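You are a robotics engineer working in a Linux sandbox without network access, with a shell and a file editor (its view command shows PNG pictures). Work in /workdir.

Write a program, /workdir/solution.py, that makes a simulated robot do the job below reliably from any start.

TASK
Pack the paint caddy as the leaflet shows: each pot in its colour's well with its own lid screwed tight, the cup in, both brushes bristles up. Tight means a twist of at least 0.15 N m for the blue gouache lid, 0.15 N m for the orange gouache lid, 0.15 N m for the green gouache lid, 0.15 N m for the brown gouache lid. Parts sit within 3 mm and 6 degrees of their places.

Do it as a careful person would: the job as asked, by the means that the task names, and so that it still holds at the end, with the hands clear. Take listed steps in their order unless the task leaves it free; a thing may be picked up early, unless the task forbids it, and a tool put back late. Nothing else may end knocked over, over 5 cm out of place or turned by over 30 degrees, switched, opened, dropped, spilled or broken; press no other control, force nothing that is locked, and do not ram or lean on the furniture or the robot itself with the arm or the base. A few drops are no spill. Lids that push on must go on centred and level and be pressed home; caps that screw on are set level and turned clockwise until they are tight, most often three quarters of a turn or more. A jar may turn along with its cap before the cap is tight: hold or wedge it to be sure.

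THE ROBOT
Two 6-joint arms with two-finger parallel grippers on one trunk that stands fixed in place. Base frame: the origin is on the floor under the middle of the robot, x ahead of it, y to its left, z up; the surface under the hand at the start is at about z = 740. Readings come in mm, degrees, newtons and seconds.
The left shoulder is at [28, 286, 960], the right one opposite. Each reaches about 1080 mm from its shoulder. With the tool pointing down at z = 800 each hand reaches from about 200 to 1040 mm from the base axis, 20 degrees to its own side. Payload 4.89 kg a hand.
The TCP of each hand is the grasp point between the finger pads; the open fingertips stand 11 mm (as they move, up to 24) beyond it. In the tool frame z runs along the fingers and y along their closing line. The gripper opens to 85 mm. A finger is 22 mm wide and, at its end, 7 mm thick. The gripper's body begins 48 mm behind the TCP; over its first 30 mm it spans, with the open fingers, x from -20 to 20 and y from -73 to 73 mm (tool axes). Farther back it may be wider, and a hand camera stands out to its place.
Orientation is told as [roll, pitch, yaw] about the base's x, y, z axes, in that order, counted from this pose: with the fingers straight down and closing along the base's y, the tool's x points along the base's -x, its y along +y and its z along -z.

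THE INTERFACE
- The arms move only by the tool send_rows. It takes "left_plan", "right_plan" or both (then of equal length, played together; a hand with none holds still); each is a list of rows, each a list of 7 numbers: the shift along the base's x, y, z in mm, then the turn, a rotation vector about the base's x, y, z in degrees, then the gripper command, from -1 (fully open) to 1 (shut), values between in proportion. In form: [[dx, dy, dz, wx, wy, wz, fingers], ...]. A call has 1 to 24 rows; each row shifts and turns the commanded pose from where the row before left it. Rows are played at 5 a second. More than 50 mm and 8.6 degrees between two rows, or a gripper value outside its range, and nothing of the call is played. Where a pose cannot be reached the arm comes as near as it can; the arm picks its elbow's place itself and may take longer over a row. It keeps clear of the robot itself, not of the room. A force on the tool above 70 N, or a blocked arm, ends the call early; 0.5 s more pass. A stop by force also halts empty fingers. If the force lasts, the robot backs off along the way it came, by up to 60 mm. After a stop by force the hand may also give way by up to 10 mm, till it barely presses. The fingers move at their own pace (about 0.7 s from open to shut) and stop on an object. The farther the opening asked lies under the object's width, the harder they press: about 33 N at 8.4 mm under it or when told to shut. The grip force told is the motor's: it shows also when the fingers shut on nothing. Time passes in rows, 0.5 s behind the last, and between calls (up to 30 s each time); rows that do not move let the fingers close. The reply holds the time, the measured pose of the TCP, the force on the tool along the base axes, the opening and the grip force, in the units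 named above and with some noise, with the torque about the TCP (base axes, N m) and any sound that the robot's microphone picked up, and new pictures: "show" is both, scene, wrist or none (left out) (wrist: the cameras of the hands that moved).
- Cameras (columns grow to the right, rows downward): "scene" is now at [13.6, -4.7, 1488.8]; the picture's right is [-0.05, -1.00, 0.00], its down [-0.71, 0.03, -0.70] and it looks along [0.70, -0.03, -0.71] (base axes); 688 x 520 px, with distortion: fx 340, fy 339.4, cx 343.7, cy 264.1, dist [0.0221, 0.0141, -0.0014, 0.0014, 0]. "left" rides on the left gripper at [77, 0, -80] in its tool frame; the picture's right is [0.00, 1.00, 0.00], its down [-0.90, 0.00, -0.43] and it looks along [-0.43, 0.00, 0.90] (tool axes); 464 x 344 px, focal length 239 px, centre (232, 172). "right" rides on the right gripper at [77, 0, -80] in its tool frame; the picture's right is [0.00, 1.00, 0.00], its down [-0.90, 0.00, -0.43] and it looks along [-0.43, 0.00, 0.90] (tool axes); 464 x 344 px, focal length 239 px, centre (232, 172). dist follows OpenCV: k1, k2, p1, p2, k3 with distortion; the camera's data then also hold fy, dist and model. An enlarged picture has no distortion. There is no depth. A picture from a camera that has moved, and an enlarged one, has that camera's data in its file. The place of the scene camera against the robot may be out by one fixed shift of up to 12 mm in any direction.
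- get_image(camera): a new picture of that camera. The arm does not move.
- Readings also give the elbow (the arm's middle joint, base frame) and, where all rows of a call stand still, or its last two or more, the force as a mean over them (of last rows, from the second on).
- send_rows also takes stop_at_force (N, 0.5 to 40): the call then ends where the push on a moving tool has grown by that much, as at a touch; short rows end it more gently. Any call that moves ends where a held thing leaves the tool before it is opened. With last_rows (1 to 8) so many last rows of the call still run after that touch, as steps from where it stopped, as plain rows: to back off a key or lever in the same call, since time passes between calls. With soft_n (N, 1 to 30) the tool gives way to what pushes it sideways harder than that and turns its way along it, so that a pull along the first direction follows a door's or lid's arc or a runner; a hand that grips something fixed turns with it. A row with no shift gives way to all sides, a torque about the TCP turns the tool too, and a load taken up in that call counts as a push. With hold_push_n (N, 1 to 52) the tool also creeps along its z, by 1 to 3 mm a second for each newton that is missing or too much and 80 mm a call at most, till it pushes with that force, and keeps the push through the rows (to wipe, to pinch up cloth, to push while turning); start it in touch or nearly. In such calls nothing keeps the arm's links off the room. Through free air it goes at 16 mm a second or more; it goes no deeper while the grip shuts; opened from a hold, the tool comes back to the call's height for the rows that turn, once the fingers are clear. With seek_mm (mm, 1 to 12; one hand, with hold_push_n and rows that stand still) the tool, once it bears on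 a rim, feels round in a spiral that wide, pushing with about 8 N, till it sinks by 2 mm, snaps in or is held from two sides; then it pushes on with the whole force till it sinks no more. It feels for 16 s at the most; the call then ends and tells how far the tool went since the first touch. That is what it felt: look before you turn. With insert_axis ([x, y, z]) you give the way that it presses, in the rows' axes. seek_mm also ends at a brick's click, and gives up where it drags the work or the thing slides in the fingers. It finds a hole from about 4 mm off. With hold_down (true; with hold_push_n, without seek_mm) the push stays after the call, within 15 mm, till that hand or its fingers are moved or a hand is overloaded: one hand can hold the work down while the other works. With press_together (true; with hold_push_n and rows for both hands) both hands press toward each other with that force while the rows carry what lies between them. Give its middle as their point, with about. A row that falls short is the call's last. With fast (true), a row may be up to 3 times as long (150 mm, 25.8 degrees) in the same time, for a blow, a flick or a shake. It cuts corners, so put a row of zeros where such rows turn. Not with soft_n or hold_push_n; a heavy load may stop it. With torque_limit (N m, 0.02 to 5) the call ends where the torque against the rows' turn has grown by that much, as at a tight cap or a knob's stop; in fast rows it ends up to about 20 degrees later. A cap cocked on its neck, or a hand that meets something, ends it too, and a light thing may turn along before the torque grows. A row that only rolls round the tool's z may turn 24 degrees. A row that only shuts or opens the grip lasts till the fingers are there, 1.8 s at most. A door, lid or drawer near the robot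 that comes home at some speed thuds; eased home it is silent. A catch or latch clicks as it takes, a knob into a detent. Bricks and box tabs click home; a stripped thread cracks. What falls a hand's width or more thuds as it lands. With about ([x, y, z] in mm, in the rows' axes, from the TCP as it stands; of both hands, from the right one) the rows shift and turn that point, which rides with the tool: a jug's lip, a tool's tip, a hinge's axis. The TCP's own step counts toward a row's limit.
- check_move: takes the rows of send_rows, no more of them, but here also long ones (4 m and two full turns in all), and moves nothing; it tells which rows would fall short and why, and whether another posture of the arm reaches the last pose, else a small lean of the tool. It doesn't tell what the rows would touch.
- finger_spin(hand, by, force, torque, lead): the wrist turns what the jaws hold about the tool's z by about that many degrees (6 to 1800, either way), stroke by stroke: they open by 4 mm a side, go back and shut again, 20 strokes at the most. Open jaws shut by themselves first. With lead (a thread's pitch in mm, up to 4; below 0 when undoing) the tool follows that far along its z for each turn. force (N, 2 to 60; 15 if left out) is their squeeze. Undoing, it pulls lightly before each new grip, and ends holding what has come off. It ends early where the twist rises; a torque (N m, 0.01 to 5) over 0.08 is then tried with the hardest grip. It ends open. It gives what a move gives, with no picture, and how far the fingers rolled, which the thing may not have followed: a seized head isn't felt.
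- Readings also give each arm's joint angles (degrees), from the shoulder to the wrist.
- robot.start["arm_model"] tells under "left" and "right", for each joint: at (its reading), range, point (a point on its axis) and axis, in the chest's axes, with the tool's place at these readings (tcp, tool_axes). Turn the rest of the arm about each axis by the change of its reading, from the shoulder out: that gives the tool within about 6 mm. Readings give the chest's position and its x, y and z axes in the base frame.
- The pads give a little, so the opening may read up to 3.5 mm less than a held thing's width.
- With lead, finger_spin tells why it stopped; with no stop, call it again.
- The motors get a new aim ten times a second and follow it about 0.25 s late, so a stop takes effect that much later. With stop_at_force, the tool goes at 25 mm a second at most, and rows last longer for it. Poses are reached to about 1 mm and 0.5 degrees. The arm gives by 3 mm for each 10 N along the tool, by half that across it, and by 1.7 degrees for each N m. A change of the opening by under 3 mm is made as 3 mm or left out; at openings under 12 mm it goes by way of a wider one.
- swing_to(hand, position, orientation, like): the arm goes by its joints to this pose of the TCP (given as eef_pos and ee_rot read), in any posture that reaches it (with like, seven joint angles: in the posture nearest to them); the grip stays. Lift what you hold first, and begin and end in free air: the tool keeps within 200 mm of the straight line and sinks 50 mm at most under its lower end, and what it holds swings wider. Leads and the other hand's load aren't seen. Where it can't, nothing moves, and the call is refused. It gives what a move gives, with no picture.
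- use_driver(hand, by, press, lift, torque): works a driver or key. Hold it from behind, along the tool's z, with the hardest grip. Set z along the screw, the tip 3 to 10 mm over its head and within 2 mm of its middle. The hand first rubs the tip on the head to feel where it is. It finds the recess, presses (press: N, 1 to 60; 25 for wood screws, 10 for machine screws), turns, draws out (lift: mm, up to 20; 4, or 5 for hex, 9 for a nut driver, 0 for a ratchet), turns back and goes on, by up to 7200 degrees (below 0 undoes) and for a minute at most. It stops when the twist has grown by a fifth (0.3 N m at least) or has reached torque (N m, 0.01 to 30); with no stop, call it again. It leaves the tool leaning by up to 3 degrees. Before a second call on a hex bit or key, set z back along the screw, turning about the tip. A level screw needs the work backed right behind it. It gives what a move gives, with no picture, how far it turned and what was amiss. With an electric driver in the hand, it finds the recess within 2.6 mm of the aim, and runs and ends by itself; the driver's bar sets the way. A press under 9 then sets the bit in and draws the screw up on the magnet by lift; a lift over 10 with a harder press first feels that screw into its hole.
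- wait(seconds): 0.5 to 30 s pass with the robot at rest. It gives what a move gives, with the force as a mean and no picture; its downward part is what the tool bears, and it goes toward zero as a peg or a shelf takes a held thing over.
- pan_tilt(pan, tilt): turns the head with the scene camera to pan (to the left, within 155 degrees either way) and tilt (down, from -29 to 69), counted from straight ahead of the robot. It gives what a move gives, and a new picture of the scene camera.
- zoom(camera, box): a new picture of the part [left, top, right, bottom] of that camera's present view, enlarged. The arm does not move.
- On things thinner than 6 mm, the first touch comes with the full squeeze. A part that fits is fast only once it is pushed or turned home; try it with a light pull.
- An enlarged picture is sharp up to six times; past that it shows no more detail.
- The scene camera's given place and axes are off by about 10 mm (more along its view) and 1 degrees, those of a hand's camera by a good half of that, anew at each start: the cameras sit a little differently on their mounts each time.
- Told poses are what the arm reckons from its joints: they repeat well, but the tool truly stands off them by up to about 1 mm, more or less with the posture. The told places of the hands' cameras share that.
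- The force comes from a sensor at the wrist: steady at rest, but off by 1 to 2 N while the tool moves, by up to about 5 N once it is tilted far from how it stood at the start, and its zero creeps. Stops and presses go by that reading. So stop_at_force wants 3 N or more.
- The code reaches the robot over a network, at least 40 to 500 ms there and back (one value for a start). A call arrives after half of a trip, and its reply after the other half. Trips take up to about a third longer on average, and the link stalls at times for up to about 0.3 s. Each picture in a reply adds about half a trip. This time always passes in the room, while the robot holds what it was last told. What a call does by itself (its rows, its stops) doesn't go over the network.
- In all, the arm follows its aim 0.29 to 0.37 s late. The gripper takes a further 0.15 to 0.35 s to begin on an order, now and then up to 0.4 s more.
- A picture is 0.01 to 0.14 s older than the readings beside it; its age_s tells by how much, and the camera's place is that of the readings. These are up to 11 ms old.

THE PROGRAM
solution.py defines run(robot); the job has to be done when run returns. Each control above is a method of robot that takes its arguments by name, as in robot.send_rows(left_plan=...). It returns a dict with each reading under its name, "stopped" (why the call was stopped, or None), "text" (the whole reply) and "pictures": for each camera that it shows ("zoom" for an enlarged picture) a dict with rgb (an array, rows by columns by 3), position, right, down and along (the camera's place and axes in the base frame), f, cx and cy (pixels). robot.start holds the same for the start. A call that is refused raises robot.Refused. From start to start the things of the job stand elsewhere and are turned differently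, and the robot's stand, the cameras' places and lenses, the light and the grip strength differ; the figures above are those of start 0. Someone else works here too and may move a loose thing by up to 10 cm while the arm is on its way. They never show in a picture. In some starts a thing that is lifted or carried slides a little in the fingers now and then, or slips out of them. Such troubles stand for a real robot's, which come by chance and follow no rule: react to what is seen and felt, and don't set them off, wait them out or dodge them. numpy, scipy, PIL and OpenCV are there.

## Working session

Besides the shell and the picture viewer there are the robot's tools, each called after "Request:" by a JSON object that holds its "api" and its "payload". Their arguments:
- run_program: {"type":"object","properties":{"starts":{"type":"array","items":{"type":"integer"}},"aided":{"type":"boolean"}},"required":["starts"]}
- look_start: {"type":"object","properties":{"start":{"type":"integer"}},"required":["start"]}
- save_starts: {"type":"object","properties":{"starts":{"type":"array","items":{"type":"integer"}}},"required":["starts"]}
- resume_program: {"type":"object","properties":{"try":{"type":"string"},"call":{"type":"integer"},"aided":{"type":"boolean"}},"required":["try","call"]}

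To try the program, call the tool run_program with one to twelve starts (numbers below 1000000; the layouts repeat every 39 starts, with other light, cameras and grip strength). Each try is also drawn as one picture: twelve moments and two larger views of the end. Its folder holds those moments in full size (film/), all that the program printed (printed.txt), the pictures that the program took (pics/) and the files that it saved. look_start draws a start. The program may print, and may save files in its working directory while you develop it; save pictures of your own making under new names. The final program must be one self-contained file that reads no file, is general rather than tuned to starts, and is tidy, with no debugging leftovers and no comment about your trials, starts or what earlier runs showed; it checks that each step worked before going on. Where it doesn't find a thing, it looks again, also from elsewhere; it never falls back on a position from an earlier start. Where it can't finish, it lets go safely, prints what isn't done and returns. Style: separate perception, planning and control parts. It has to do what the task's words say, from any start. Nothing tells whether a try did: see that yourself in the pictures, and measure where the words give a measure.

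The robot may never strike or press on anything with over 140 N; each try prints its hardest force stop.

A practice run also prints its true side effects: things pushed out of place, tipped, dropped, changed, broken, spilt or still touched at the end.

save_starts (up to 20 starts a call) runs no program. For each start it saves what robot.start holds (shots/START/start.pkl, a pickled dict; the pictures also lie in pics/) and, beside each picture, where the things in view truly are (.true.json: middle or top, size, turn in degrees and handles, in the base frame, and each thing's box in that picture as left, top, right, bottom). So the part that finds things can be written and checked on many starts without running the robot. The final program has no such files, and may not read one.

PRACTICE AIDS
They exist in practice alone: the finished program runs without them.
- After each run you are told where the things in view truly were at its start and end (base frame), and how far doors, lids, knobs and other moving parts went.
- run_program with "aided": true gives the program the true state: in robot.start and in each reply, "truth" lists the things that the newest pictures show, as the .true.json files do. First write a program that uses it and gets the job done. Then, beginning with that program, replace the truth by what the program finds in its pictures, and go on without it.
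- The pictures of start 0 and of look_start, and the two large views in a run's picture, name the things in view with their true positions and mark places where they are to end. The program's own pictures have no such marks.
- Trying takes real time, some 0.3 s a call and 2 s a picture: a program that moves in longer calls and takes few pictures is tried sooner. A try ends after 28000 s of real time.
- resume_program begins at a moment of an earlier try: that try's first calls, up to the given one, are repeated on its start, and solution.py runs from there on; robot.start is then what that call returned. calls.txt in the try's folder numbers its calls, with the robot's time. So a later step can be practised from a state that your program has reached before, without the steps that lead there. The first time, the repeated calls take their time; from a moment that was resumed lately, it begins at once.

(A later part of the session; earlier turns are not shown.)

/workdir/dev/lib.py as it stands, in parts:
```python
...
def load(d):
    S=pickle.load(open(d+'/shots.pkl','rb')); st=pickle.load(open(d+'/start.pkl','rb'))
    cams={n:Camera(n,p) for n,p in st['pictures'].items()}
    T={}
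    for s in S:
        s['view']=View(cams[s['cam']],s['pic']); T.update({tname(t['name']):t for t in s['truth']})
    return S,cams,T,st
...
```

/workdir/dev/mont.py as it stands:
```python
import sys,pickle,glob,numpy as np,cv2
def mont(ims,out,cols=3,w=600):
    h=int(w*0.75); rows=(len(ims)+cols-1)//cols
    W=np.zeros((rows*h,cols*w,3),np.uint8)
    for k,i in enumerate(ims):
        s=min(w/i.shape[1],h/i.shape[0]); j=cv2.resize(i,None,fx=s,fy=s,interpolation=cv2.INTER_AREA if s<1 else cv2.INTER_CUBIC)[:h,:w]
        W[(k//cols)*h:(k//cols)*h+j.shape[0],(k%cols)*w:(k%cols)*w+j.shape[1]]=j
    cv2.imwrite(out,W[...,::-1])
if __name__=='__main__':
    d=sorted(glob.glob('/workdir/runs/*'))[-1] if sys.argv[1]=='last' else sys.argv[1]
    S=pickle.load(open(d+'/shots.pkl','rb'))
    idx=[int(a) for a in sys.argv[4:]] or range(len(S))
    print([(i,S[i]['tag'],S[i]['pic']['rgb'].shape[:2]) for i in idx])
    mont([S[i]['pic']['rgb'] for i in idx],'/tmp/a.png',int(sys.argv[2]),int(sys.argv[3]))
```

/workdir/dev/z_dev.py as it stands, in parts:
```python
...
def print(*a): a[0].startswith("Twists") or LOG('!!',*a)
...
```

```bash
cd /workdir/dev; cat c4_sight.py
```

```text
# ======================================================================================
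# Perception: keeping the model up to date
# ======================================================================================

SURE_SCORE = {"pot": 0.3, "lid": 0.36, "cup": 0.52, "brush": 0.36}


def around(thing, margin):
    return np.vstack([thing.surface(8) + margin * step for step in np.vstack([np.eye(3), -np.eye(3)])])


class Sight:
    """Looks for things with the cameras and writes what it finds into the world."""

    def __init__(self, eyes, world):
        self.eyes, self.world = eyes, world
        self.phantoms = []

    def tiles(self):
        """Two enlarged pictures that cover the bench between them."""
        near, far = max(self.world.front_edge, 400.0), min(self.world.leaflet_foot[0] + 140.0, 1250.0)
        return [self.eyes.close_up("scene", cube([(near + far) / 2, y, TABLE_Z], [(far - near) / 2, 310.0, 0.0]))
                for y in (190.0, -380.0)]

    def caddy_view(self, caddy):
        return self.eyes.close_up("scene", apply(caddy, cube([0, 0, 25.0], [140.0, 95.0, 25.0])))

    def find_caddy(self):
        """Sights the caddy from the head; gives the sighting, or None."""
        tiles = self.tiles()
        self.eyes.cameras["scene"].balance(tiles)
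        caddy, match = search_caddy(tiles, (420.0, -550.0), (1100.0, 400.0), np.arange(-180, 180, 3))
        sighting = ring_sighting(self.caddy_view(caddy), caddy) if match > 0.1 else None
        if sighting is not None:
            frame_of = lambda v: level_frame(*(caddy[:2, 3] + v[:2]), yaw_of(caddy) + v[2])
            self.world.caddy = frame_of(least_squares(lambda v: sighting.misses(frame_of(v)), np.full(3, 1e-3)).x)
        return sighting

    def follow_caddy(self):
        """Checks from the head that the caddy is where it was, and finds it anew if it isn't."""
        world, old = self.world, self.world.caddy
        seen = track_caddy(self.caddy_view(old), world, old[:3, 3])
        if seen is not None:
            world.caddy = level_frame(*seen[:2, 3], yaw_of(seen))
        elif self.find_caddy() is None:
            return
        carried = world.caddy @ np.linalg.inv(old)
        for name, thing in world.things.items():
            if flat_distance(thing.centre, world.place(name, old).centre) < 3.0:
                world.things[name] = thing.moved(carried)

    def measure_furniture(self):
        measure_bench(self.eyes.cameras["scene"].whole, self.world)
        self.world.boards = find_boards(self.tiles(), self.world)

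    def review(self, names):
        """Checks from the head that these parts are where they were, and searches for those that are not."""
        world, tiles = self.world, self.tiles()

        def stays(thing):
            tile = min(tiles, key=lambda v: np.abs(v.project(thing.centre) / v.size - 0.5).max())
            score, seen = refine([tile], thing, at_rest(thing), world)
            return score > 0.8 * LEAST_SCORE[thing.shape.kind] and flat_distance(seen.centre, thing.centre) < 4.0

        doubtful = {n: world.things.get(n) for n in names if n not in world.things or not stays(world.things[n])}
        self.survey(list(doubtful), tiles)
        world.things.update({n: thing for n, thing in doubtful.items() if thing and n not in world.things})

    def survey(self, names, tiles):
        """Looks over the whole bench for these parts."""
        world, close_ups, found = self.world, [], []
        for name in names:
            world.things.pop(name, None)
        for name in names:
            spots = []
            for tile in tiles:
                for point in (tile.on_level(p, TABLE_Z + 25.0) for p in paint_spots(tile, PARTS[name][1], world)):
                    spots += [point] if all(flat_distance(point, s) > 12.0 for s in spots) else []
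            for point in spots:
                room = cube(point, [58.0, 58.0, 25.0])
                view = next((v for v in close_ups if v.inside(v.project(room)).all()), None)
                if view is None:
                    view = self.eyes.close_up("scene", cube(point, [70.0, 70.0, 30.0]))
                    close_ups.append(view)
                found.append(best_fit(view, guesses(view, name, view.project(point), world), world))
        self.enter(found)

    def enter(self, found):
        world = self.world
        real = [(score, t) for score, t in found if t is not None and not any(is_near(t, p) for p in self.phantoms)]
        world.things.update({name: t.settled() for name, t in pick_out(real, world).items()})
        if not world.rack:
            on_rack = [t for t in world.things.values() if t.shape.kind == "brush" and t.tilt > 85.0
                       and abs(t.lowest - TABLE_Z - BOARD_SIZE[2] - RAIL_SIZE[2]) < 3.0]
            world.rack = [box for brush in on_rack for box in rack_under(brush)]

    def examine(self, views, name, point):
        """The part as pictures from several sides show it near that point, or None."""
        world = self.world
        found = [free_fit(views, name, cloud, world) for cloud in paint_clouds(views, name, point, world)]
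        place = world.place(name)
        if place.shape is LID and flat_distance(place.centre, point) < 130.0:
            lid = free_fit(views, name, place.centre, world)[1]
            if caps(lid, world.place(lid.colour + " pot")):
                found.append((np.median([fit_near(view, lid, world)[0] for view in views]), lid))
        found = [(score, t) for score, t in found if world.bears(t) and not any(is_near(t, p) for p in self.phantoms)]
        thing = pick_out(found, world).get(name)
        if thing is None:
            return None
        thing = thing.settled()
        floor = world.caddy[2, 3] + WELL_FLOOR
        levels = [TABLE_Z] + [b.top for b in world.supports(thing.shape) if b.edge_distance(thing.centre) < 5.0]
        level = min(levels + [floor] * (len(levels) > 1), key=lambda z: abs(z - thing.lowest))
        return thing.resting_on(level) if abs(level - thing.lowest) < 2.5 else thing

    def closer_look(self, arm, thing):
        """The thing as the hand's camera shows it at or near where it is believed to be, or None."""
        world, sure = self.world, SURE_SCORE[thing.shape.kind]
        view = self.eyes.close_up(arm.side, around(thing, 14.0), arm.state)
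        guess = slide(view, thing, 8.0)[1]
        found = [refine([view], guess, at_rest(guess, 0.03), world)]
        if thing.is_plain:
            rivals = candidates(view, thing.name, world)
        else:
            stays = lambda t: np.concatenate([(t.centre - thing.centre) / 0.5, at_rest(thing, 0.02)(t)])
            rivals, found = found, [refine([view], thing, stays, world)]
        score, seen = max(rivals + [(s + 0.1 * (s > sure), t) for s, t in found], key=lambda pair: pair[0])
        if score < sure or abs(seen.tilt - thing.tilt) > 8.0 or head_lead(view, seen, world) < -0.2:
            return None
        return seen.settled()

    def is_at(self, thing, arm=None):
        """The thing as a picture shows it standing at about that place, or None."""
        view = (self.eyes.close_up(arm.side, around(thing, 14.0), arm.state) if arm
                else self.eyes.close_up("scene", around(thing, 40.0)))
        score, seen = fit_near(view, thing, self.world)
        return seen if score > (CAPPED_SCORE if thing.shape is LID else 0.8 * SURE_SCORE[thing.shape.kind]) else None

    def held(self, view, tool, load):
        """The held thing as the hand's camera shows it, or None. It may have slid down or swung in the fingers."""
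        expected, pivot = load.moved(tool), tool[:3, 3] + 13.0 * tool[:3, 2]
        if load.shape.kind == "brush" and expected.tilt > 45.0:  # from above, its height and slant don't show
            return None
        sideways, drops = unit(cross(tool[:3, 1], UP)), np.arange(-3.0, 3.1, 1.5)[:, None] * UP
        slips, rarity = [], 4.0 if load.shape.kind == "brush" else 1.0  # a brush's small swings hardly show
        for swing, side, drop in product(range(-42, 43, 6), range(-15, 16, 3), range(-14, 36, 7)):
            guess = expected.moved(shifted(turned_about(np.eye(4), pivot, swing * tool[:3, 1]), side * sideways - drop * UP))
            fit = fit_at(view, guess, view.project(guess.centre + drops) - view.project(guess.centre))
            doubt = 0.03 * np.sqrt(abs(side) + rarity * abs(swing)) + 0.002 * abs(drop)
            slips.append((fit.max() - doubt / 2, doubt, Thing(guess.name, guess.centre + drops[np.argmax(fit)], guess.axis)))
        slips.sort(key=lambda slip: -slip[0])
        slid = next(slip for slip in slips if slip[1] < 0.05)
        fits = [(doubt, *refine([view], guess, in_fingers(guess, tool), self.world, (2.2, 1.5, 1.2)))
                for _, doubt, guess in [(0.0, 0.0, expected), slid] + slips[:6]]
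        _, score, seen = max(fits, key=lambda fit: fit[1] - fit[0])
        return seen if score > SURE_SCORE[seen.shape.kind] else None

    def socket(self, view, name):
        """The part's place in the caddy as this picture shows it, or None."""
        world = self.world
        caddy = track_caddy(view, world, world.place(name).centre)
        if caddy is None:
            return None
        place = world.place(name, caddy)
        if place.shape is LID:
            well = world.place(place.colour + " pot", caddy)
            prior = lambda t: np.concatenate([(t.centre - well.centre) / [0.25, 0.25, 0.15], (t.axis - UP) * 300.0])
            score, pot = refine([view], well, prior, world, reaches=(1.8, 1.2))
            place.centre += (pot.centre - well.centre) * (score > 0.15)
        return place
```

```bash
cd /workdir; ls runs/040_start498 | head; cat dev/pm.py; python3 dev/pm.py 040_start498:353,354,356,359,362,702,709,719,726,728,731,740; ls shots | head -50
```

```text
calls.txt
film
film.png
pics
printed.txt
solution.py
import sys,glob,re,cv2,numpy as np
ims=[]
for a in sys.argv[1:]:
    run,ns=a.split(':')
    for n in ns.split(','):
        f=glob.glob('/workdir/runs/%s/pics/%03d_*.png'%(run,int(n)))
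        if not f: continue
        im=cv2.imread(f[0]); s=min(400/im.shape[1],300/im.shape[0]); im=cv2.resize(im,None,fx=s,fy=s,interpolation=cv2.INTER_AREA)
        c=np.zeros((300,400,3),np.uint8); c[:im.shape[0],:im.shape[1]]=im; cv2.putText(c,run[-3:]+':'+n,(4,16),0,.55,(0,0,255),2); ims.append(c)
while len(ims)%4: ims.append(np.zeros((300,400,3),np.uint8))
cv2.imwrite('/tmp/s.png',np.vstack([np.hstack(ims[i:i+4]) for i in range(0,len(ims),4)]))
0
1
10
11
12
13
14
15
16
17
18
19
2
20
21
22
23
24
25
26
27
28
29
3
30
300
301
302
303
304
305
306
307
308
309
31
310
311
312
313
314
315
316
317
318
319
32
320
321
322
```

```bash
cd /workdir/dev; cat c2_parts.py
```

```text
# ======================================================================================
# Perception: the parts
# ======================================================================================

LEAST_SCORE = {"pot": 0.25, "lid": 0.3, "cup": 0.45, "brush": 0.3}
CAPPED_SCORE = 0.44  # an open pot looks a little like its lid, so a lid on its own pot needs a better fit


class Contour:
    """The lines that a picture shows of a thing: its outline, and the rim of the end that faces the camera."""

    def __init__(self, view, thing, count):
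        points = np.vstack([thing.circle(r, h, 48) for r, h in thing.shape.profile])
        pixels = view.project(points)
        hull = cv2.convexHull(pixels.astype(np.float32), returnPoints=False)[:, 0]
        loop = np.append(hull, hull[0])
        run = np.concatenate([[0.0], np.cumsum(np.linalg.norm(np.diff(pixels[loop], axis=0), axis=1))])
        ticks = np.linspace(0.0, run[-1], count, endpoint=False)
        self.model = np.column_stack([np.interp(ticks, run, column) for column in points[loop].T])
        self.normals = loop_normals(view.project(self.model))
        self.outer = np.ones(count, bool)
        radius, height = thing.shape.profile[-1]
        to_camera = unit(view.frame[:3, 3] - thing.centre - height * thing.axis)
        if thing.shape.kind != "brush" and to_camera @ thing.axis > 0.15:
            rim = thing.circle(radius, height, count * 3 // 4)
            near = unit(rim - rim.mean(0)) @ unit(to_camera - (to_camera @ thing.axis) * thing.axis) > 0.35
            self.model = np.vstack([self.model, rim[near]])
            self.normals = np.vstack([self.normals, loop_normals(view.project(rim))[near]])
            self.outer = np.concatenate([self.outer, np.zeros(near.sum(), bool)])
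        self.pixels, self.scale = view.project(self.model), view.scale(thing.centre)


def in_sight(view, points, world, ignore=()):
    """Which of the points lie in the picture with no finger and no known thing before them."""
    pixels = view.project(points)
    seen = view.inside(pixels, 3.0)
    rays = unit(view.frame[:3, 3] - points)
    probes = points[:, None] + rays[:, None] * np.arange(3.0, 110.0, 5.0)[:, None]
    solids = [t for n, t in world.things.items() if n not in ignore and flat_distance(t.centre, points[0]) < 200.0]
    for solid in solids + (world.boxes() if world.caddy is not None else []):
        seen &= solid.distance(probes).min(1) > -0.5
    if view.hand is not None:
        for hull in view.hand.screens(view, ignore):
            seen &= np.array([cv2.pointPolygonTest(hull, (float(u), float(v)), False) < 0 for u, v in pixels])
    return seen


class HandState:
    """A hand as it stood when its camera took a picture."""

    def __init__(self, tool, opening, load):
        self.tool, self.opening, self.load = tool, opening, load

    def screens(self, view, ignore):
        """Outlines, in the picture, of the fingers and of what they hold."""
        face, tip = self.opening / 2, fingertip(self.opening)
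        finger = np.array([(x, y, z) for x in (-12.5, 12.5) for y, z in
                           ((face - 1.2, tip + 1.5), (face + 9, tip + 1.5), (face + 24, tip - 32), (face - 1.2, tip - 60),
                            (face + 40, tip - 60))])
        bodies = [finger, finger * [1, -1, 1]]
        if self.load and self.load.name not in ignore:
            bodies.append(self.load.surface(16))
        return [cv2.convexHull(view.project(apply(self.tool, body)).astype(np.float32)) for body in bodies]


def fit_at(view, thing, shifts, pace=1.5):
    """How well the thing's contour fits the picture when it is shifted by each of these pixel offsets."""
    lines = Contour(view, thing, 40)
    at = lambda image, mm: sample(image, (lines.pixels + mm * lines.scale * lines.normals)[:, None] + shifts)
    paint = view.paint(thing.colour)
    contrast = np.linalg.norm(at(view.tone, pace) - at(view.tone, -pace), axis=-1)
    painted = at(paint, -2.5) * (1.0 - at(paint, 2.5) * lines.outer[:, None])
    floor = 0.5 if thing.shape is CUP else 0.15
    return (contrast / (contrast + 0.06) * (floor + (1.0 - floor) * painted)).mean(0)


def lattice(reach, pace, dimensions):
    steps = np.arange(-reach, reach + 0.1, pace)
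    return np.stack(np.meshgrid(*[steps] * dimensions, indexing="ij"), -1).reshape(-1, dimensions)


def slide(view, thing, reach, pace=1.5):
    """Moves the thing over its level to where its contour fits the picture best; gives the fit and the thing."""
    shifts = lattice(reach, pace, 2) * view.scale(thing.centre)
    fit = fit_at(view, thing, shifts, pace)
    best = int(np.argmax(fit))
    centre = view.on_level(view.project(thing.centre) + shifts[best], thing.centre[2])
    return float(fit[best]), Thing(thing.name, centre, thing.axis)


def shows_orange(view, thing, outline):
    """Whether there is bright orange within the outline. Orange looks brown in the shade, but brown never looks orange."""
    middle = view.project(thing.centre)
    inner = middle + np.array([0.3, 0.55, 0.8])[:, None, None] * (outline - middle)
    return len(outline) > 0 and sample(view.paint("bright orange"), inner).mean() > 0.18


def part_edges(view, thing, reach_mm, world):
    """The edges found near the thing's contour, their strengths, and how many contour points are in sight."""
    lines = Contour(view, thing, 96)
    seen = in_sight(view, lines.model, world, ignore=(thing.name,))
    reach, gap = max(reach_mm * lines.scale, 2.0), max(1.2 * lines.scale, 1.8)
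    found, strength = scan_edges(view, lines.pixels, lines.normals, reach, gap, None)
    if thing.shape is not CUP:
        by_paint = scan_edges(view, lines.pixels, lines.normals, reach, gap, view.paint(thing.colour))
        use = lines.outer & (by_paint[1] > 0.15)
        found = np.where(use, by_paint[0], found)
        beside = lines.pixels[:, None] + (found[:, None] + [-gap, gap])[..., None] * lines.normals[:, None]
        on_label = sample(view.paint("white") * (view.tone.min(-1) > 0.7), beside).max(1) * (thing.shape is POT)
        strength = np.where(use, by_paint[1], np.where(lines.outer, 0.3, 1.0 - on_label) * strength)
    keep = seen & (strength > 0.1) & (thing.colour != "brown" or not shows_orange(view, thing, lines.pixels[seen]))
    pixels = lines.pixels + found[:, None] * lines.normals
    return Edges(view, lines.model[keep], pixels[keep], lines.normals[keep], lines.scale), strength[keep], int(seen.sum())


def refine(views, thing, prior, world, reaches=(3.0, 1.8, 1.2)):
    """Fits the thing's pose to the pictures' edges. prior(thing) gives residuals of what else is known of it.

    Gives the share of its contour that the pictures bear out, and the thing."""
    for reach in reaches:
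        found = [part_edges(view, thing, reach, world) for view in views]
        strength = np.concatenate([f[1] for f in found])
        if len(strength) < 12:
            return 0.0, thing
        sides, weights = np.array(across(thing.axis)), np.sqrt(strength)
        change = lambda v, t=thing: shifted(turned_about(np.eye(4), t.centre, v[3:] @ sides), v[:3])
        misses = lambda frame: np.concatenate([f[0].misses(frame) for f in found])

        def residuals(values):
            frame = change(values)
            return np.concatenate([weights * robust(misses(frame), reach / 4), prior(thing.moved(frame)),
                                   values / [12, 12, 12, 20, 20]])

        frame = change(least_squares(residuals, np.full(5, 1e-3), method="lm", max_nfev=150, xtol=1e-3, ftol=1e-4).x)
        left, thing = misses(frame), thing.moved(frame)
    slack = max(0.7, 1.0 / found[0][0].scale)
    return float((strength * np.exp(-(left / slack) ** 2)).sum() / max(sum(f[2] for f in found), 40)), thing


def fit_near(view, thing, world):
    """The score and pose of the best fit that stays close to the thing's pose."""
    prior = lambda t: np.concatenate([(t.centre - thing.centre) / [1.0, 1.0, 2.0], (t.axis - thing.axis) / 0.08])
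    return refine([view], thing, prior, world)


def at_rest(guess, slant=10.0):
    """The prior of a thing that rests like the guess: on the same level, and standing or lying if that does."""
    standing, lying = abs(guess.axis[2]) > 0.995, abs(guess.axis[2]) < 0.05
    stiffness = np.array([standing, standing, lying]) * 600.0
    height = guess.centre[2]
    if standing or lying:
        return lambda t: np.append(t.axis * stiffness, (t.centre[2] - height) / 0.2)
    return lambda t: np.append((t.axis - guess.axis) / slant, (t.lowest - guess.lowest) / 0.3)


def in_fingers(guess, tool):
    """The prior of a thing that is held: about midway between the pads, and like the guess but for its height."""
    sideways = unit(cross(tool[:3, 1], UP))
    return lambda t: np.array([(t.centre - tool[:3, 3]) @ tool[:3, 1], t.axis @ tool[:3, 1] / 0.01,
                               (t.centre - guess.centre) @ sideways / 0.35, (t.centre[2] - guess.centre[2]) / 3.0,
                               *(t.axis - guess.axis) / 0.012])


def guesses(view, name, pixel, world):
    """Ways in which the part may rest so that it shows at that pixel: standing, lying or leaning on an edge."""
    shape = PARTS[name][0]
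    axes = [] if shape.kind == "brush" else [UP]
    if shape is not LID:
        axes += [heading(a) for a in np.arange(0, 360, 7.5 if shape.kind == "brush" else 20)]
    painted = shape.profile[[0, -1], 1].mean()

    def resting(axis, level):
        height = Thing(name, [0, 0, 0], axis).resting_on(level).centre[2]
        return Thing(name, view.on_level(pixel, height) - painted * axis * [1, 1, 0], axis)

    found = [t for t in (resting(axis, TABLE_Z) for axis in axes) if world.level_at(t.centre, 6.0) == TABLE_Z]
    for box in world.supports(shape):
        found += [t for t in (resting(axis, box.top) for axis in axes) if box.edge_distance(t.centre) < 16.0]
        middle = resting(UP, TABLE_Z + 8.0).centre
        if shape.kind != "brush" and -16.0 < box.edge_distance(middle) < 40.0:
            found += [resting(turn(tilt * cross(UP, box.outward(middle))) @ UP, TABLE_Z) for tilt in (19.0, 28.0)]
    return found + [t for t in world.seats(name) if flat_distance(view.on_level(pixel, t.centre[2]), t.centre) < 25.0]


def unlikeliness(thing, world):
    """What a fit's score loses where the thing could hardly rest that way."""
    if thing.tilt < 5.0 and any(np.linalg.norm(thing.centre - t.centre) < 3.0 for t in world.seats(thing.name)):
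        return 0.0
    supports = world.supports(thing.shape)
    level = thing.lowest
    sunk = any(box.depth(thing.surface()) > 5.0 for box in world.supports(POT))
    if thing.tilt < 5.0 or thing.tilt > 85.0:
        borne = level < TABLE_Z + 3.0 or any(abs(box.top - level) < 3.0 and box.edge_distance(thing.centre) < 4.0
                                             for box in supports)
        return 0.04 * (thing.tilt > 85.0) + 0.2 * (sunk or not borne)
    foot = thing.centre - thing.shape.half * thing.axis
    leaning = any(abs(box.edge_distance(foot)) < thing.shape.radius
                  and angle_between(box.outward(foot), thing.axis * [1, 1, 0]) < 40.0 for box in supports)
    return 0.03 + 0.2 * (sunk or not leaning)


def ferrule_lead(view, brush):
    """How much more the picture shows of a metal ferrule at the brush's head than past its foot."""
    low, high = brush.shape.profile[[0, -1], 1]
    steps = np.arange(3.0, 14.0)[:, None]
    ends = np.array([brush.centre + (high + steps) * brush.axis, brush.centre + (low - steps) * brush.axis])
    head, foot = sample(view.paint("white"), view.project(ends)).mean(1)
    return float(head - foot)


def flipped(thing):
    """The thing end for end, with its painted part in the same place."""
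    return Thing(thing.name, thing.centre + thing.shape.profile[[0, -1], 1].sum() * thing.axis, -thing.axis)


def best_fit(view, options, world):
    """The best of these guesses at one part once each is fitted, with its score."""
    rough = [thing for _, thing in sorted((slide(view, t, 20.0, 2.0) for t in options), key=lambda pair: -pair[0])]
    lying = [t for t in rough if t.tilt > 85.0][:4]
    results = []
    for thing in [t for t in rough if t.tilt <= 85.0] + lying + [flipped(t) for t in lying[:1]]:
        thing = slide(view, thing, 6.0)[1]
        score, thing = refine([view], thing, at_rest(thing), world)
        if thing.shape.kind == "brush" and thing.tilt > 85.0 and ferrule_lead(view, thing) < 0.0:
            thing = flipped(thing)
        results.append((score - unlikeliness(thing, world), thing))
    return max(results, key=lambda pair: pair[0], default=(0.0, None))


def paint_spots(view, colour, world):
    """Pixels at the middles of patches of that paint that lie over the bench."""
    scale = view.scale(view.on_level(view.size / 2, TABLE_Z + 20.0))
    shrink = min(1.0, 0.5 / scale)
    paint = cv2.resize(view.paint(colour), None, fx=shrink, fy=shrink, interpolation=cv2.INTER_AREA)
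    if colour == "white":  # the leaflet is white too
        cells = (np.dstack(np.indices(paint.shape)[::-1]) + 0.5) / shrink
        paint = np.where(world.on_bench(view.on_level(cells, TABLE_Z)), paint, 0.3 * paint)
    thin = colour in ("red", "yellow")
    smooth = cv2.GaussianBlur(paint, (0, 0), (18.0 if thin else 11.0) * scale * shrink, borderType=cv2.BORDER_CONSTANT)
    peaks = (smooth == ndimage.maximum_filter(smooth, int(24 * scale * shrink))) & (smooth > (0.1 if thin else 0.25))
    pixels = (np.argwhere(peaks)[:, ::-1] + 0.5) / shrink
    return [p for p in pixels if world.on_bench(view.on_level(p, TABLE_Z + 25.0))]


def candidates(view, name, world):
    """Every place in the picture where the part may be, as (score, thing)."""
    results = [best_fit(view, guesses(view, name, pixel, world), world)
               for pixel in paint_spots(view, PARTS[name][1], world)]
    return [(score, thing) for score, thing in results if thing is not None]


def paint_clouds(views, name, point, world, count=3):
    """Points in space near the given one at which all the pictures show paint that no known part accounts for."""
    shape, colour = PARTS[name]
    pace, heights = 5.0, TABLE_Z + np.arange(6.0, 100.0, 5.0)
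    flat = point[:2] + lattice(130.0, pace, 2)
    grid = np.dstack([np.repeat(flat[:, None], len(heights), 1), np.tile(heights, (len(flat), 1))])
    shares = []
    for view in views:
        paint, pixels = view.paint(colour).copy(), view.project(grid)
        for other in world.things.values():
            if other.name != name and (other.colour == colour or shape is CUP or shape.kind == "brush"):
                hull = cv2.convexHull(np.clip(view.project(other.surface(16)), -2000, 2000).astype(np.int32))
                paint[cv2.fillConvexPoly(np.zeros(paint.shape, np.uint8), hull, 1) > 0] *= 0.25
        paint = cv2.GaussianBlur(paint, (0, 0), (14.0 if shape.kind == "brush" else 9.0) * view.scale(point))
        shares.append(np.where(view.inside(pixels), sample(paint, pixels), 0.0) + 0.04)
    side = int(round(np.sqrt(len(flat))))
    cloud = (np.prod(shares, axis=0) ** (1 / len(views))).reshape(side, side, -1)
    peaks = np.flatnonzero((cloud == ndimage.maximum_filter(cloud, (9, 9, 15))) & (cloud > 0.13))
    points = grid.reshape(-1, 3)[peaks[np.argsort(-cloud.ravel()[peaks])]]
    return [p for p in points if world.on_bench(p)][:count]


def directions(count):
    """Evenly spread unit vectors, with straight up and straight down among them."""
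    z = np.linspace(1.0, -1.0, count)
    angles = np.arange(count) * np.pi * (3.0 - np.sqrt(5.0))
    return np.column_stack([np.sqrt(1 - z * z) * np.cos(angles), np.sqrt(1 - z * z) * np.sin(angles), z])


def free_fit(views, name, point, world):
    """The part's pose near that point from pictures taken from several sides, however it rests, with its score."""
    shape, reach, pace = PARTS[name][0], 22.0, 2.0
    plane, offsets = lattice(reach, pace, 2), lattice(16.0, pace, 3)
    side = int(round(np.sqrt(len(plane))))
    cells = [((v.project(point + offsets) - v.project(point)) / v.scale(point) + reach)[None, :, ::-1] / pace + 0.5
             for v in views]
    rough = []
    for axis in directions(700 if shape.kind == "brush" else 220):
        thing = Thing(name, point - shape.profile[[0, -1], 1].mean() * axis, axis)
        fit = sum(sample(fit_at(v, thing, plane * v.scale(point), pace).astype(np.float32).reshape(side, side), cell)[0]
                  for v, cell in zip(views, cells))
        fit[thing.lowest + offsets[:, 2] < TABLE_Z - 6.0] = 0.0
        rough.append((fit.max(), Thing(name, thing.centre + offsets[np.argmax(fit)], axis)))
    starts = []
    for _, thing in sorted(rough, key=lambda pair: -pair[0]):
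        if len(starts) < 6 and all(angle_between(thing.axis, t.axis) > 20.0 for t in starts):
            starts.append(thing)
    afloat = lambda t: np.array([min(t.lowest - TABLE_Z, 0.0) / 0.5])
    fit = lambda t: refine(views, t, afloat, world, (3.5, 2.5, 1.8, 1.2))
    best = max(map(fit, starts), key=lambda pair: pair[0])
    ends = [best, fit(flipped(best[1]))]
    likelihood = lambda pair: pair[0] + 0.02 * pair[1].axis[2] + 0.2 * sum(head_lead(v, pair[1], world) for v in views)
    return max(pair[0] for pair in ends), max(ends, key=likelihood)[1]


def label_lead(view, pot):
    """How much more the picture shows of the white label above the pot's middle than below it."""
    bands = np.array([pot.circle(pot.shape.radius, height, 36) for height in (5, 7, 9, -5, -7, -9)])
    facing = unit(bands[0] - bands[0].mean(0)) @ unit(view.frame[:3, 3] - pot.centre) > 0.25
    white = sample(view.paint("white"), view.project(bands)) * facing
    return float(white[:3].sum() - white[3:].sum()) / (3 * max(facing.sum(), 8))


def hollow_lead(view, thing, world):
    """From -1 to 1, whether a cup or lid is open at the end where it should be; an open end has a bright rim."""
    facing = unit(view.frame[:3, 3] - thing.centre) @ thing.axis
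    radii = thing.shape.radius + np.arange(-6.0, 2.1, 0.5)
    rings = np.array([thing.circle(radius, np.sign(facing) * thing.shape.half, 32) for radius in radii])
    seen = in_sight(view, rings.reshape(-1, 3), world, (thing.name,)).reshape(len(rings), -1).all(0)
    if abs(facing) < 0.3 or seen.sum() < 9:
        return 0.0
    tone = cv2.GaussianBlur(view.tone.mean(-1), (0, 0), max(0.45 * view.scale(thing.centre), 0.6))
    tone = sample(tone, view.project(rings[:, seen]))
    tone = tone / tone[:3].mean()
    step = np.median(tone[6:13].max(0) - tone[2])
    darkest_beside = np.maximum(np.minimum.accumulate(tone), np.minimum.accumulate(tone[::-1])[::-1])
    ridge = np.percentile((tone - darkest_beside).max(0), 70)
    hollow = 0.8 * ramp(step, 0.0, 0.24) + 1.2 * ramp(ridge, 0.0, 0.11) - 1.0
    return float(hollow * facing * abs(facing) * seen.mean() * (1 if thing.shape is CUP else -1))


def head_lead(view, thing, world):
    """How much the picture speaks for the thing's axis as it is, rather than end for end."""
    if thing.shape.kind == "brush":
        return ferrule_lead(view, thing)
    return label_lead(view, thing) if thing.shape is POT else hollow_lead(view, thing, world)


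def pick_out(found, world):
    """From (score, thing) pairs, the best one of each part, such that no two take the same room."""
    chosen = {}
    for score, thing in sorted(found, key=lambda pair: -pair[0]):
        others = [t for n, t in {**world.things, **chosen}.items() if n != thing.name]
        capped = [t for t in others if caps(thing, t)]
        least = CAPPED_SCORE if any(t.colour == thing.colour for t in capped) else LEAST_SCORE[thing.shape.kind]
        core = thing.centre + np.linspace(-0.7, 0.7, 5)[:, None] * thing.shape.half * thing.axis
        room = min([t.distance(core).min() for t in others if t not in capped], default=np.inf)
        if thing.name not in chosen and score > least and room > min(0.4 * thing.shape.radius, 0.2 * thing.shape.half):
            chosen[thing.name] = thing
    return chosen
```

View /tmp/s.png

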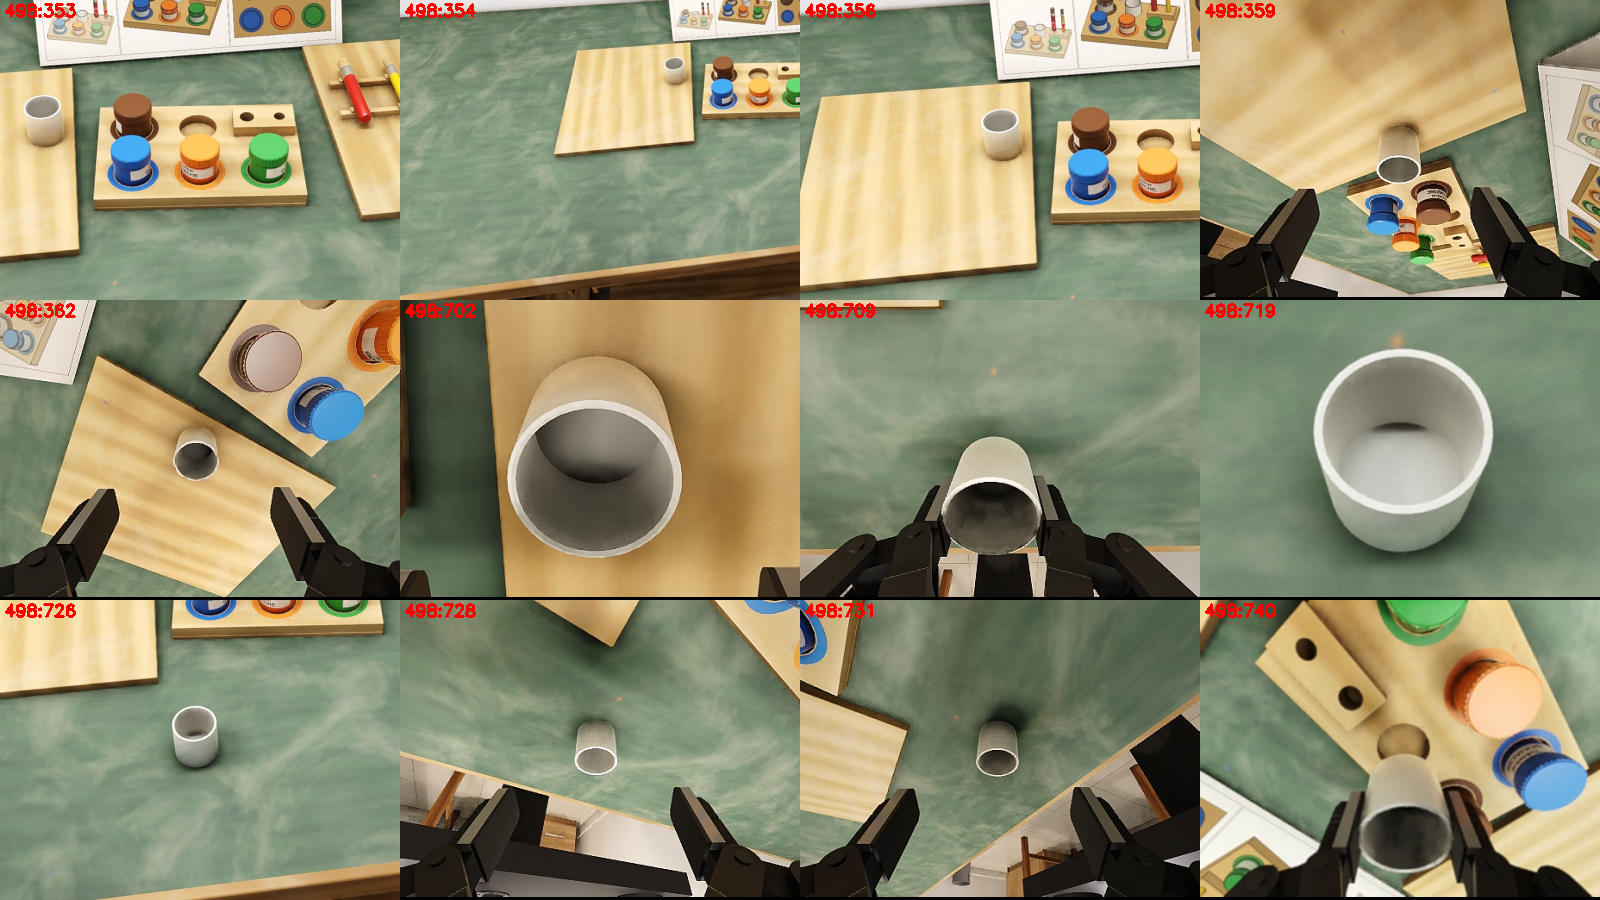

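```bash
cd /workdir/dev; cat t51.py; cat c0b_paint.py; cat t55.py | head -40
```

```text
"""replay the survey of an unaided run on its recorded pictures: t51.py RUN x y yaw"""
from lib import *
def pic(f):
    p=json.load(open(f[:-4]+'.json')); p=p.get('camera_data',p); p['rgb']=cv2.imread(f)[...,::-1].copy(); return p
def replay(run,caddy):
    F=sorted(glob.glob('/workdir/runs/%s/pics/*.png'%run))
    cams={f.split('_')[-1][:-4]:Camera(f.split('_')[-1][:-4],pic(f)) for f in F[:3]}; F=F[3:]
    sc=cams['scene']; sc.whole=View(sc,pic(F[0])); sc.balance([View(sc,pic(f)) for f in F[1:3]])
    W=World(); W.caddy=level_frame(*caddy); S=[ring_sighting(View(sc,pic(F[i])),W.caddy) for i in(8,15)]
    for n in('left','right'):
        V=[View(cams[n],pic(f)) for f in F[9:15] if n in f]; cams[n].balance(V); S+=[ring_sighting(v,W.caddy) for v in V]
    W.caddy=calibrate([s for s in S if s],W.caddy); measure_bench(sc.whole,W); W.boards=find_boards([View(sc,pic(f)) for f in F[16:18]],W)
    return cams,W,F
if __name__=='__main__':
    cams,W,F=replay('036_start459',(787,-104,-96)); print(W.caddy[:2,3])
    so=shows_orange
    for k in(1,.87,.78):
      for veto in(0,1):
        shows_orange=so if veto else lambda *a:False
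        import lib; lib.shows_orange=shows_orange
        out=[]
        for f in F[21:23]:
            p=pic(f); p['rgb']=(p['rgb']*k).astype(np.uint8); v=View(cams['scene'],p)
            for n in('brown pot','orange pot','brown lid','orange lid'):
                out+=['%s %.2f@%d,%d'%(n[0]+n[-3],s,*t.centre[:2]) for s,t in candidates(v,n,W) if s>.15]
        print(k,veto,' | '.join(out))


def ramp(values, low, high):
    return np.clip((values - low) / (high - low), 0.0, 1.0)


TABLE_COLOUR = np.array([0.865, 1.0, 0.82])
BRIGHTEST_TABLE = 0.58


def unclipped(rgb):
    """Makes up for a red or blue channel that has run into its top, which would turn orange yellow and blue cyan."""
    green, opposite = rgb[..., 1:2], rgb[..., ::-1]
    slope = 0.5 + 0.5 * ramp(opposite / (green + 0.001), 0.62, 0.55)  # paints are stronger in colour than wood
    missing = np.maximum(green + slope * (green - opposite) - rgb, 0.0)
    return rgb + missing * ramp(rgb, 0.95, 0.985)


def dimming(rgb):
    """The factor that brings an overexposed picture down to the usual brightness, judged by the table's top."""
    table = rgb[..., 1][paint_map(rgb, "table") > 0.9]
    return min(BRIGHTEST_TABLE / float(np.median(table)), 1.0) if len(table) > 0.03 * rgb[..., 1].size else 1.0


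def paint_map(rgb, name):
    """How much each pixel (white-balanced, 0 to 1) looks like that paint or material, from 0 to 1."""
    hue, saturation, value = cv2.split(cv2.cvtColor(rgb, cv2.COLOR_RGB2HSV))
    chroma = saturation * value
    hues = lambda low, high, soft: ramp(np.abs(wrap(hue - (low + high) / 2)), (high - low) / 2 + soft, (high - low) / 2)
    rules = {
        "blue": lambda: hues(198, 235, 10) * ramp(saturation, 0.15, 0.3),
        "green": lambda: hues(92, 140, 15) * ramp(saturation, 0.33, 0.43),
        "bright orange": lambda: hues(14, 41, 4) * ramp(chroma, 0.44, 0.52) * ramp(saturation, 0.52, 0.62),
        "shaded orange": lambda: np.maximum(rules["bright orange"](), hues(10, 28, 4) * ramp(saturation, 0.66, 0.76)),
        "brown": lambda: hues(12, 26, 4) * ramp(saturation, 0.2, 0.35) * ramp(chroma, 0.52, 0.44),
        "red": lambda: np.maximum(hues(-8, 9, 4) * ramp(saturation, 0.2, 0.35),
                                  hues(0, 13, 3) * ramp(saturation, 0.8, 0.86)),
        "yellow": lambda: np.maximum(hues(46, 64, 3) * ramp(saturation, 0.42, 0.55),
                                     hues(35, 50, 3) * ramp(saturation, 0.78, 0.86) * ramp(value, 0.9, 0.8)),
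        "white": lambda: np.maximum(ramp(saturation, 0.13, 0.08),
                                    hues(0, 52, 12) * ramp(saturation, 0.34 - 0.12 * value, 0.26 - 0.12 * value)),
        "blue ring": lambda: rules["blue"](),
        "green ring": lambda: hues(88, 140, 15) * ramp(saturation, 0.22, 0.32),
        "orange ring": lambda: hues(24, 44, 5) * ramp(chroma, 0.38, 0.5),
        "brown ring": lambda: hues(12, 31, 5) * ramp(saturation, 0.3, 0.42) * ramp(value, 0.8, 0.68),
        "wood": lambda: hues(32, 58, 8) * ramp(saturation, 0.08, 0.16) * ramp(saturation, 0.68, 0.56),
        "table": lambda: hues(62, 160, 10) * ramp(saturation, 0.07, 0.11) * ramp(saturation, 0.42, 0.34)
        * ramp(value, 0.1, 0.2),
    }
    return rules[name]()
import lib
from lib import *
def old(rgb):
    g=rgb[...,1:2]; return rgb+np.maximum(g+.5*(g-rgb[...,::-1])-rgb,0)*ramp(rgb,.95,.985)
new=unclipped
for L,n in zip(pickle.load(open('cols.pkl','rb')),('orange','wood','yellow')):
    L=L[L[:,0]>.93].astype(np.float32)
    print(n,len(L),[round(float((paint_map((f(L[None,:,:3])*L[None,:,3:6]).astype(np.float32),'bright orange')>.5).mean()),4) for f in(old,new)])
R={}
for d in sorted(glob.glob('/workdir/runs/03[389]*/views.pkl')):
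    for b in pickle.load(open(d,'rb')):
        raw=pickle.loads(b); t=raw.get('seen')
        if not t or raw['tag'] not in('is_at','look') or t['name'].split()[0] not in('orange','blue','thick','brown'): continue
        s=revive(raw); t=s['seen']; v=s['view']; W=s['world']; r=[]
        for f in(old,new):
            lib.unclipped=f; v.maps={}; r.append(fit_near(v,t,W)[0])
            if t.shape is POT and s['tag']=='is_at': 
                lid=Thing(t.colour+' lid',t.centre+(25-3+4)*UP,UP); r.append(fit_near(v,lid,W)[0])
        R.setdefault((t.name,s['tag']),[]).append(r)
for k in sorted(R):
    a=np.array(R[k]); h=a.shape[1]//2; print(k,len(a),'min',a.min(0)[[0,h]],'change',(a[:,h]-a[:,0]).min().round(2),(a[:,h]-a[:,0]).max().round(2),('as lid max',a.max(0)[[1,3]]) if h==2 else '')
```

```bash
cd /workdir/dev; cat lib.py | head -40; sed -n 1,200p c0_cam.py | grep -n "def \|class " ; grep -n "def balance" -A28 c0_cam.py; grep -n "def bears" -A22 *.py | head -50; python3 - <<E
import json
for f in ['shots/30']:
    import glob
    for g in glob.glob('/workdir/'+f+'/**/*scene*.true.json',recursive=True): print(str(json.load(open(g)))[:1500])
E
```

```text
import glob,pickle,os,sys
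exec(''.join(open(f).read() for f in sorted(glob.glob('/workdir/dev/[a-e]*_*.py'))))
sys.path.insert(0,'/workdir/dev')
from mont import mont
np.set_printoptions(precision=2,suppress=True,linewidth=220)
def tname(n): return n.replace(' gouache','').replace(' stencil','').replace('white brush ','')
def load(d):
    S=pickle.load(open(d+'/shots.pkl','rb')); st=pickle.load(open(d+'/start.pkl','rb'))
    cams={n:Camera(n,p) for n,p in st['pictures'].items()}
    T={}
    for s in S:
        s['view']=View(cams[s['cam']],s['pic']); T.update({tname(t['name']):t for t in s['truth']})
    return S,cams,T,st
DIRS=sorted(glob.glob('/workdir/runs/01[01]_start*'))
def true_world(T,f):
    W=World(); W.caddy=f
    W.boards=[Box(level_frame(*T[n]['centre'][:2],T[n]['yaw']+90),BOARD_SIZE) for n in T if 'board' in n]
    if len(W.boards)<2: b=T['thick brush']['centre']; W.boards=[Box(level_frame(b[0]-38,b[1]+dy,0),BOARD_SIZE) for dy in (-95,475)]
    W.far_wall=T['thick brush']['centre'][0]+310; W.leaflet_foot=np.array(T['thick brush']['centre'][:2])+[130,200]; W.right_wall=T['thick brush']['centre'][1]-440; W.front_edge=T['thick brush']['centre'][0]-430
    return W
def prep(d):
    cal=pickle.load(open('/tmp/cal.pkl','rb'))
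    S,cams,T,st=load(d); f=cal[d][1]
    for n,c in cams.items():
        c.error=cal[d][0][n]; c.balance([s['view'] for s in S if s['cam']==n and s['tag'] in('tile','calib')])
    for s in S:
        if s['cam']!='scene':
            r=s['state']; R=Rotation.from_euler('xyz',r[s['cam']+'_ee_rot'],degrees=True).as_matrix()@TOOL_DOWN
            s['view'].hand=HandState(pose(R,r[s['cam']+'_eef_pos']),r[s['cam']+'_width'],None)
    return S,cams,T,true_world(T,f)
def draw(v,things,k=1,W=None):
    im=cv2.resize(v.rgb,None,fx=k,fy=k,interpolation=cv2.INTER_CUBIC)
    for t in things:
        c=Contour(v,t,60); ok=in_sight(v,c.model,W,(t.name,)) if W else np.ones(len(c.model),bool)
        for p,o in zip(c.pixels,ok): cv2.circle(im,(int(p[0]*k),int(p[1]*k)),1,(255,0,255) if o else (0,255,255),-1)
    return im
import json
def layout(k,flip=1):
    st=pickle.load(open('/workdir/shots/%d/start.pkl'%k,'rb')); T={}
    for f in glob.glob('/workdir/shots/%d/pics/*.true.json'%k): T.update({tname(t['name']):t for t in json.load(open(f))['things']})
11:class Camera:
14:    def __init__(self, name, picture):
19:    def balance(self, views):
27:class View:
30:    def __init__(self, camera, picture, hand=None):
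41:    def paint(self, name):
52:    def frame(self):
55:    def project(self, points, frame=None):
69:    def on_level(self, pixels, z):
76:    def scale(self, point):
81:    def inside(self, pixels, margin=1.0):
85:class Eyes:
88:    def __init__(self, robot):
92:    def aim_head(self, pan, tilt):
96:    def whole(self, name, hand=None):
99:    def close_up(self, name, points, hand=None):
110:def cube(centre, half):
19:    def balance(self, views):
20-        """Takes the colour cast out, by the colour of the table's top."""
21-        pixels = np.vstack([cv2.blur(v.rgb, (5, 5)).reshape(-1, 3) for v in views]).astype(np.float32) / 255.0
22-        table = pixels[paint_map(pixels[None] * self.gains, "table")[0] > 0.9]
23-        if len(table) > 2000:
24-            self.gains = (TABLE_COLOUR / np.median(table / table[:, 1:2], axis=0)).astype(np.float32)
25-
26-
27-class View:
28-    """A picture with the camera's pose and lens."""
29-
30-    def __init__(self, camera, picture, hand=None):
31-        self.camera, self.rgb, self.hand = camera, np.asarray(picture["rgb"]), hand
32-        left, _, right = np.linalg.svd(np.column_stack([picture["right"], picture["down"], picture["along"]]))
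33-        self.told = pose(left @ right, picture["position"])
34-        self.focal = np.array([picture["f"], picture.get("fy", picture["f"])], float)
35-        self.centre = np.array([picture["cx"], picture["cy"]], float)
36-        self.dist = np.array(picture["dist"], float) if picture.get("dist") is not None else None
37-        self.size = np.array(self.rgb.shape[1::-1], float)
38-        self.tone = np.sqrt(self.rgb.astype(np.float32) / 255.0 + 0.02)
39-        self.maps = {}
40-
41-    def paint(self, name):
42-        if name == "orange":
43-            name = "shaded orange" if self.hand and self.hand.load else "bright orange"
44-        key = (name, tuple(self.camera.gains))
45-        if key not in self.maps:
46-            smooth = cv2.GaussianBlur(self.rgb.astype(np.float32) / 255.0, (0, 0), 0.8)
47-            colours = (smooth if name == "yellow" else unclipped(smooth)) * self.camera.gains
b_model.py:210:    def bears(self, thing):
b_model.py-211-        """Whether the table or something on it is near enough to the thing to carry it."""
b_model.py-212-        solids = self.boxes() + [t for n, t in self.things.items() if n != thing.name]
b_model.py-213-        return min([thing.lowest - TABLE_Z] + [solid.distance(thing.surface()).min() for solid in solids]) < 15.0
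b_model.py-214-
b_model.py-215-    def on_bench(self, points):
b_model.py-216-        """Whether points, as seen from the robot, lie over the table and not behind the leaflet."""
b_model.py-217-        x, y, foot = points[..., 0], points[..., 1], self.leaflet_foot
b_model.py-218-        hidden = (x > foot[0]) & (np.abs(y * foot[0] - foot[1] * x) < x * LEAFLET_WIDTH / 2)
b_model.py-219-        return (self.front_edge < x) & (x < self.far_wall) & (self.right_wall < y) & (y < 650.0) & ~hidden
b_model.py-220-
b_model.py-221-    def clearance(self, points, radii, ignore=(), above=-np.inf):
b_model.py-222-        """Least gap between the balls and all solids whose top is higher than `above`."""
b_model.py-223-        x, y, z = points.T
b_model.py-224-        leaflet = np.column_stack([0.94 * (self.leaflet_foot[0] + LEAFLET_SLOPE * (z - TABLE_Z) - x),
b_model.py-225-                                   np.abs(y - self.leaflet_foot[1]) - LEAFLET_WIDTH / 2 - 8.0])
b_model.py-226-        gap = np.min([self.far_wall - x, y - self.right_wall, outside_distance(leaflet)], axis=0)
b_model.py-227-        if above < TABLE_Z:
b_model.py-228-            gap = np.minimum(gap, z - TABLE_Z)
b_model.py-229-        least = float((gap - radii).min())
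b_model.py-230-        low = z - radii < TABLE_Z + 160.0
b_model.py-231-        if not low.any():
b_model.py-232-            return least
{'time_s': 0.0, 'things': [{'name': 'wooden paint caddy', 'centre': [787.0, -104.0, 758.0], 'size': [244.0, 160.0, 36.0], 'yaw': -96.0, 'tilt': 0, 'foot_top_z': [740.0, 776.0], 'box': [273, 255, 352, 301]}, {'name': 'blue gouache pot', 'centre': [698.0, 165.0, 777.0], 'size': [42.0, 42.0, 50.0], 'yaw': 31.0, 'tilt': 0, 'foot_top_z': [752.0, 802.0], 'box': [215, 296, 233, 318]}, {'name': 'orange gouache pot', 'centre': [612.0, 133.0, 765.0], 'size': [42.0, 42.0, 50.0], 'yaw': -81.0, 'tilt': 0, 'foot_top_z': [740.0, 790.0], 'box': [228, 320, 246, 341]}, {'name': 'green gouache pot', 'centre': [636.0, -18.0, 765.0], 'size': [42.0, 42.0, 50.0], 'yaw': 50.0, 'tilt': 0, 'foot_top_z': [740.0, 790.0], 'box': [283, 302, 299, 324]}, {'name': 'brown gouache pot', 'centre': [623.0, -192.0, 765.0], 'size': [42.0, 42.0, 50.0], 'yaw': 157.0, 'tilt': 0, 'foot_top_z': [740.0, 790.0], 'box': [343, 294, 357, 315]}, {'name': 'white brush cup', 'centre': [845.0, 77.0, 775.0], 'size': [44.0, 44.0, 46.0], 'yaw': 23.0, 'tilt': 0, 'foot_top_z': [752.0, 798.0], 'box': [245, 258, 261, 278]}, {'name': 'thick stencil brush', 'centre': [863.0, -315.0, 770.0], 'size': [16.0, 16.0, 116.0], 'yaw': -90.0, 'tilt': 90, 'foot_top_z': [762.0, 778.0], 'box': [359, 236, 372, 259]}, {'name': 'thin stencil brush', 'centre': [863.0, -375.0, 768.0], 'size': [12.0, 12.0, 116.0], 'yaw': -90.0, 'tilt': 90, 'foot_top_z': [762.0, 774.0], 'box': [375, 235, 388, 256]}, {'name': 'blue gouache lid', 'centre': [539.0, -266.0, 74
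```

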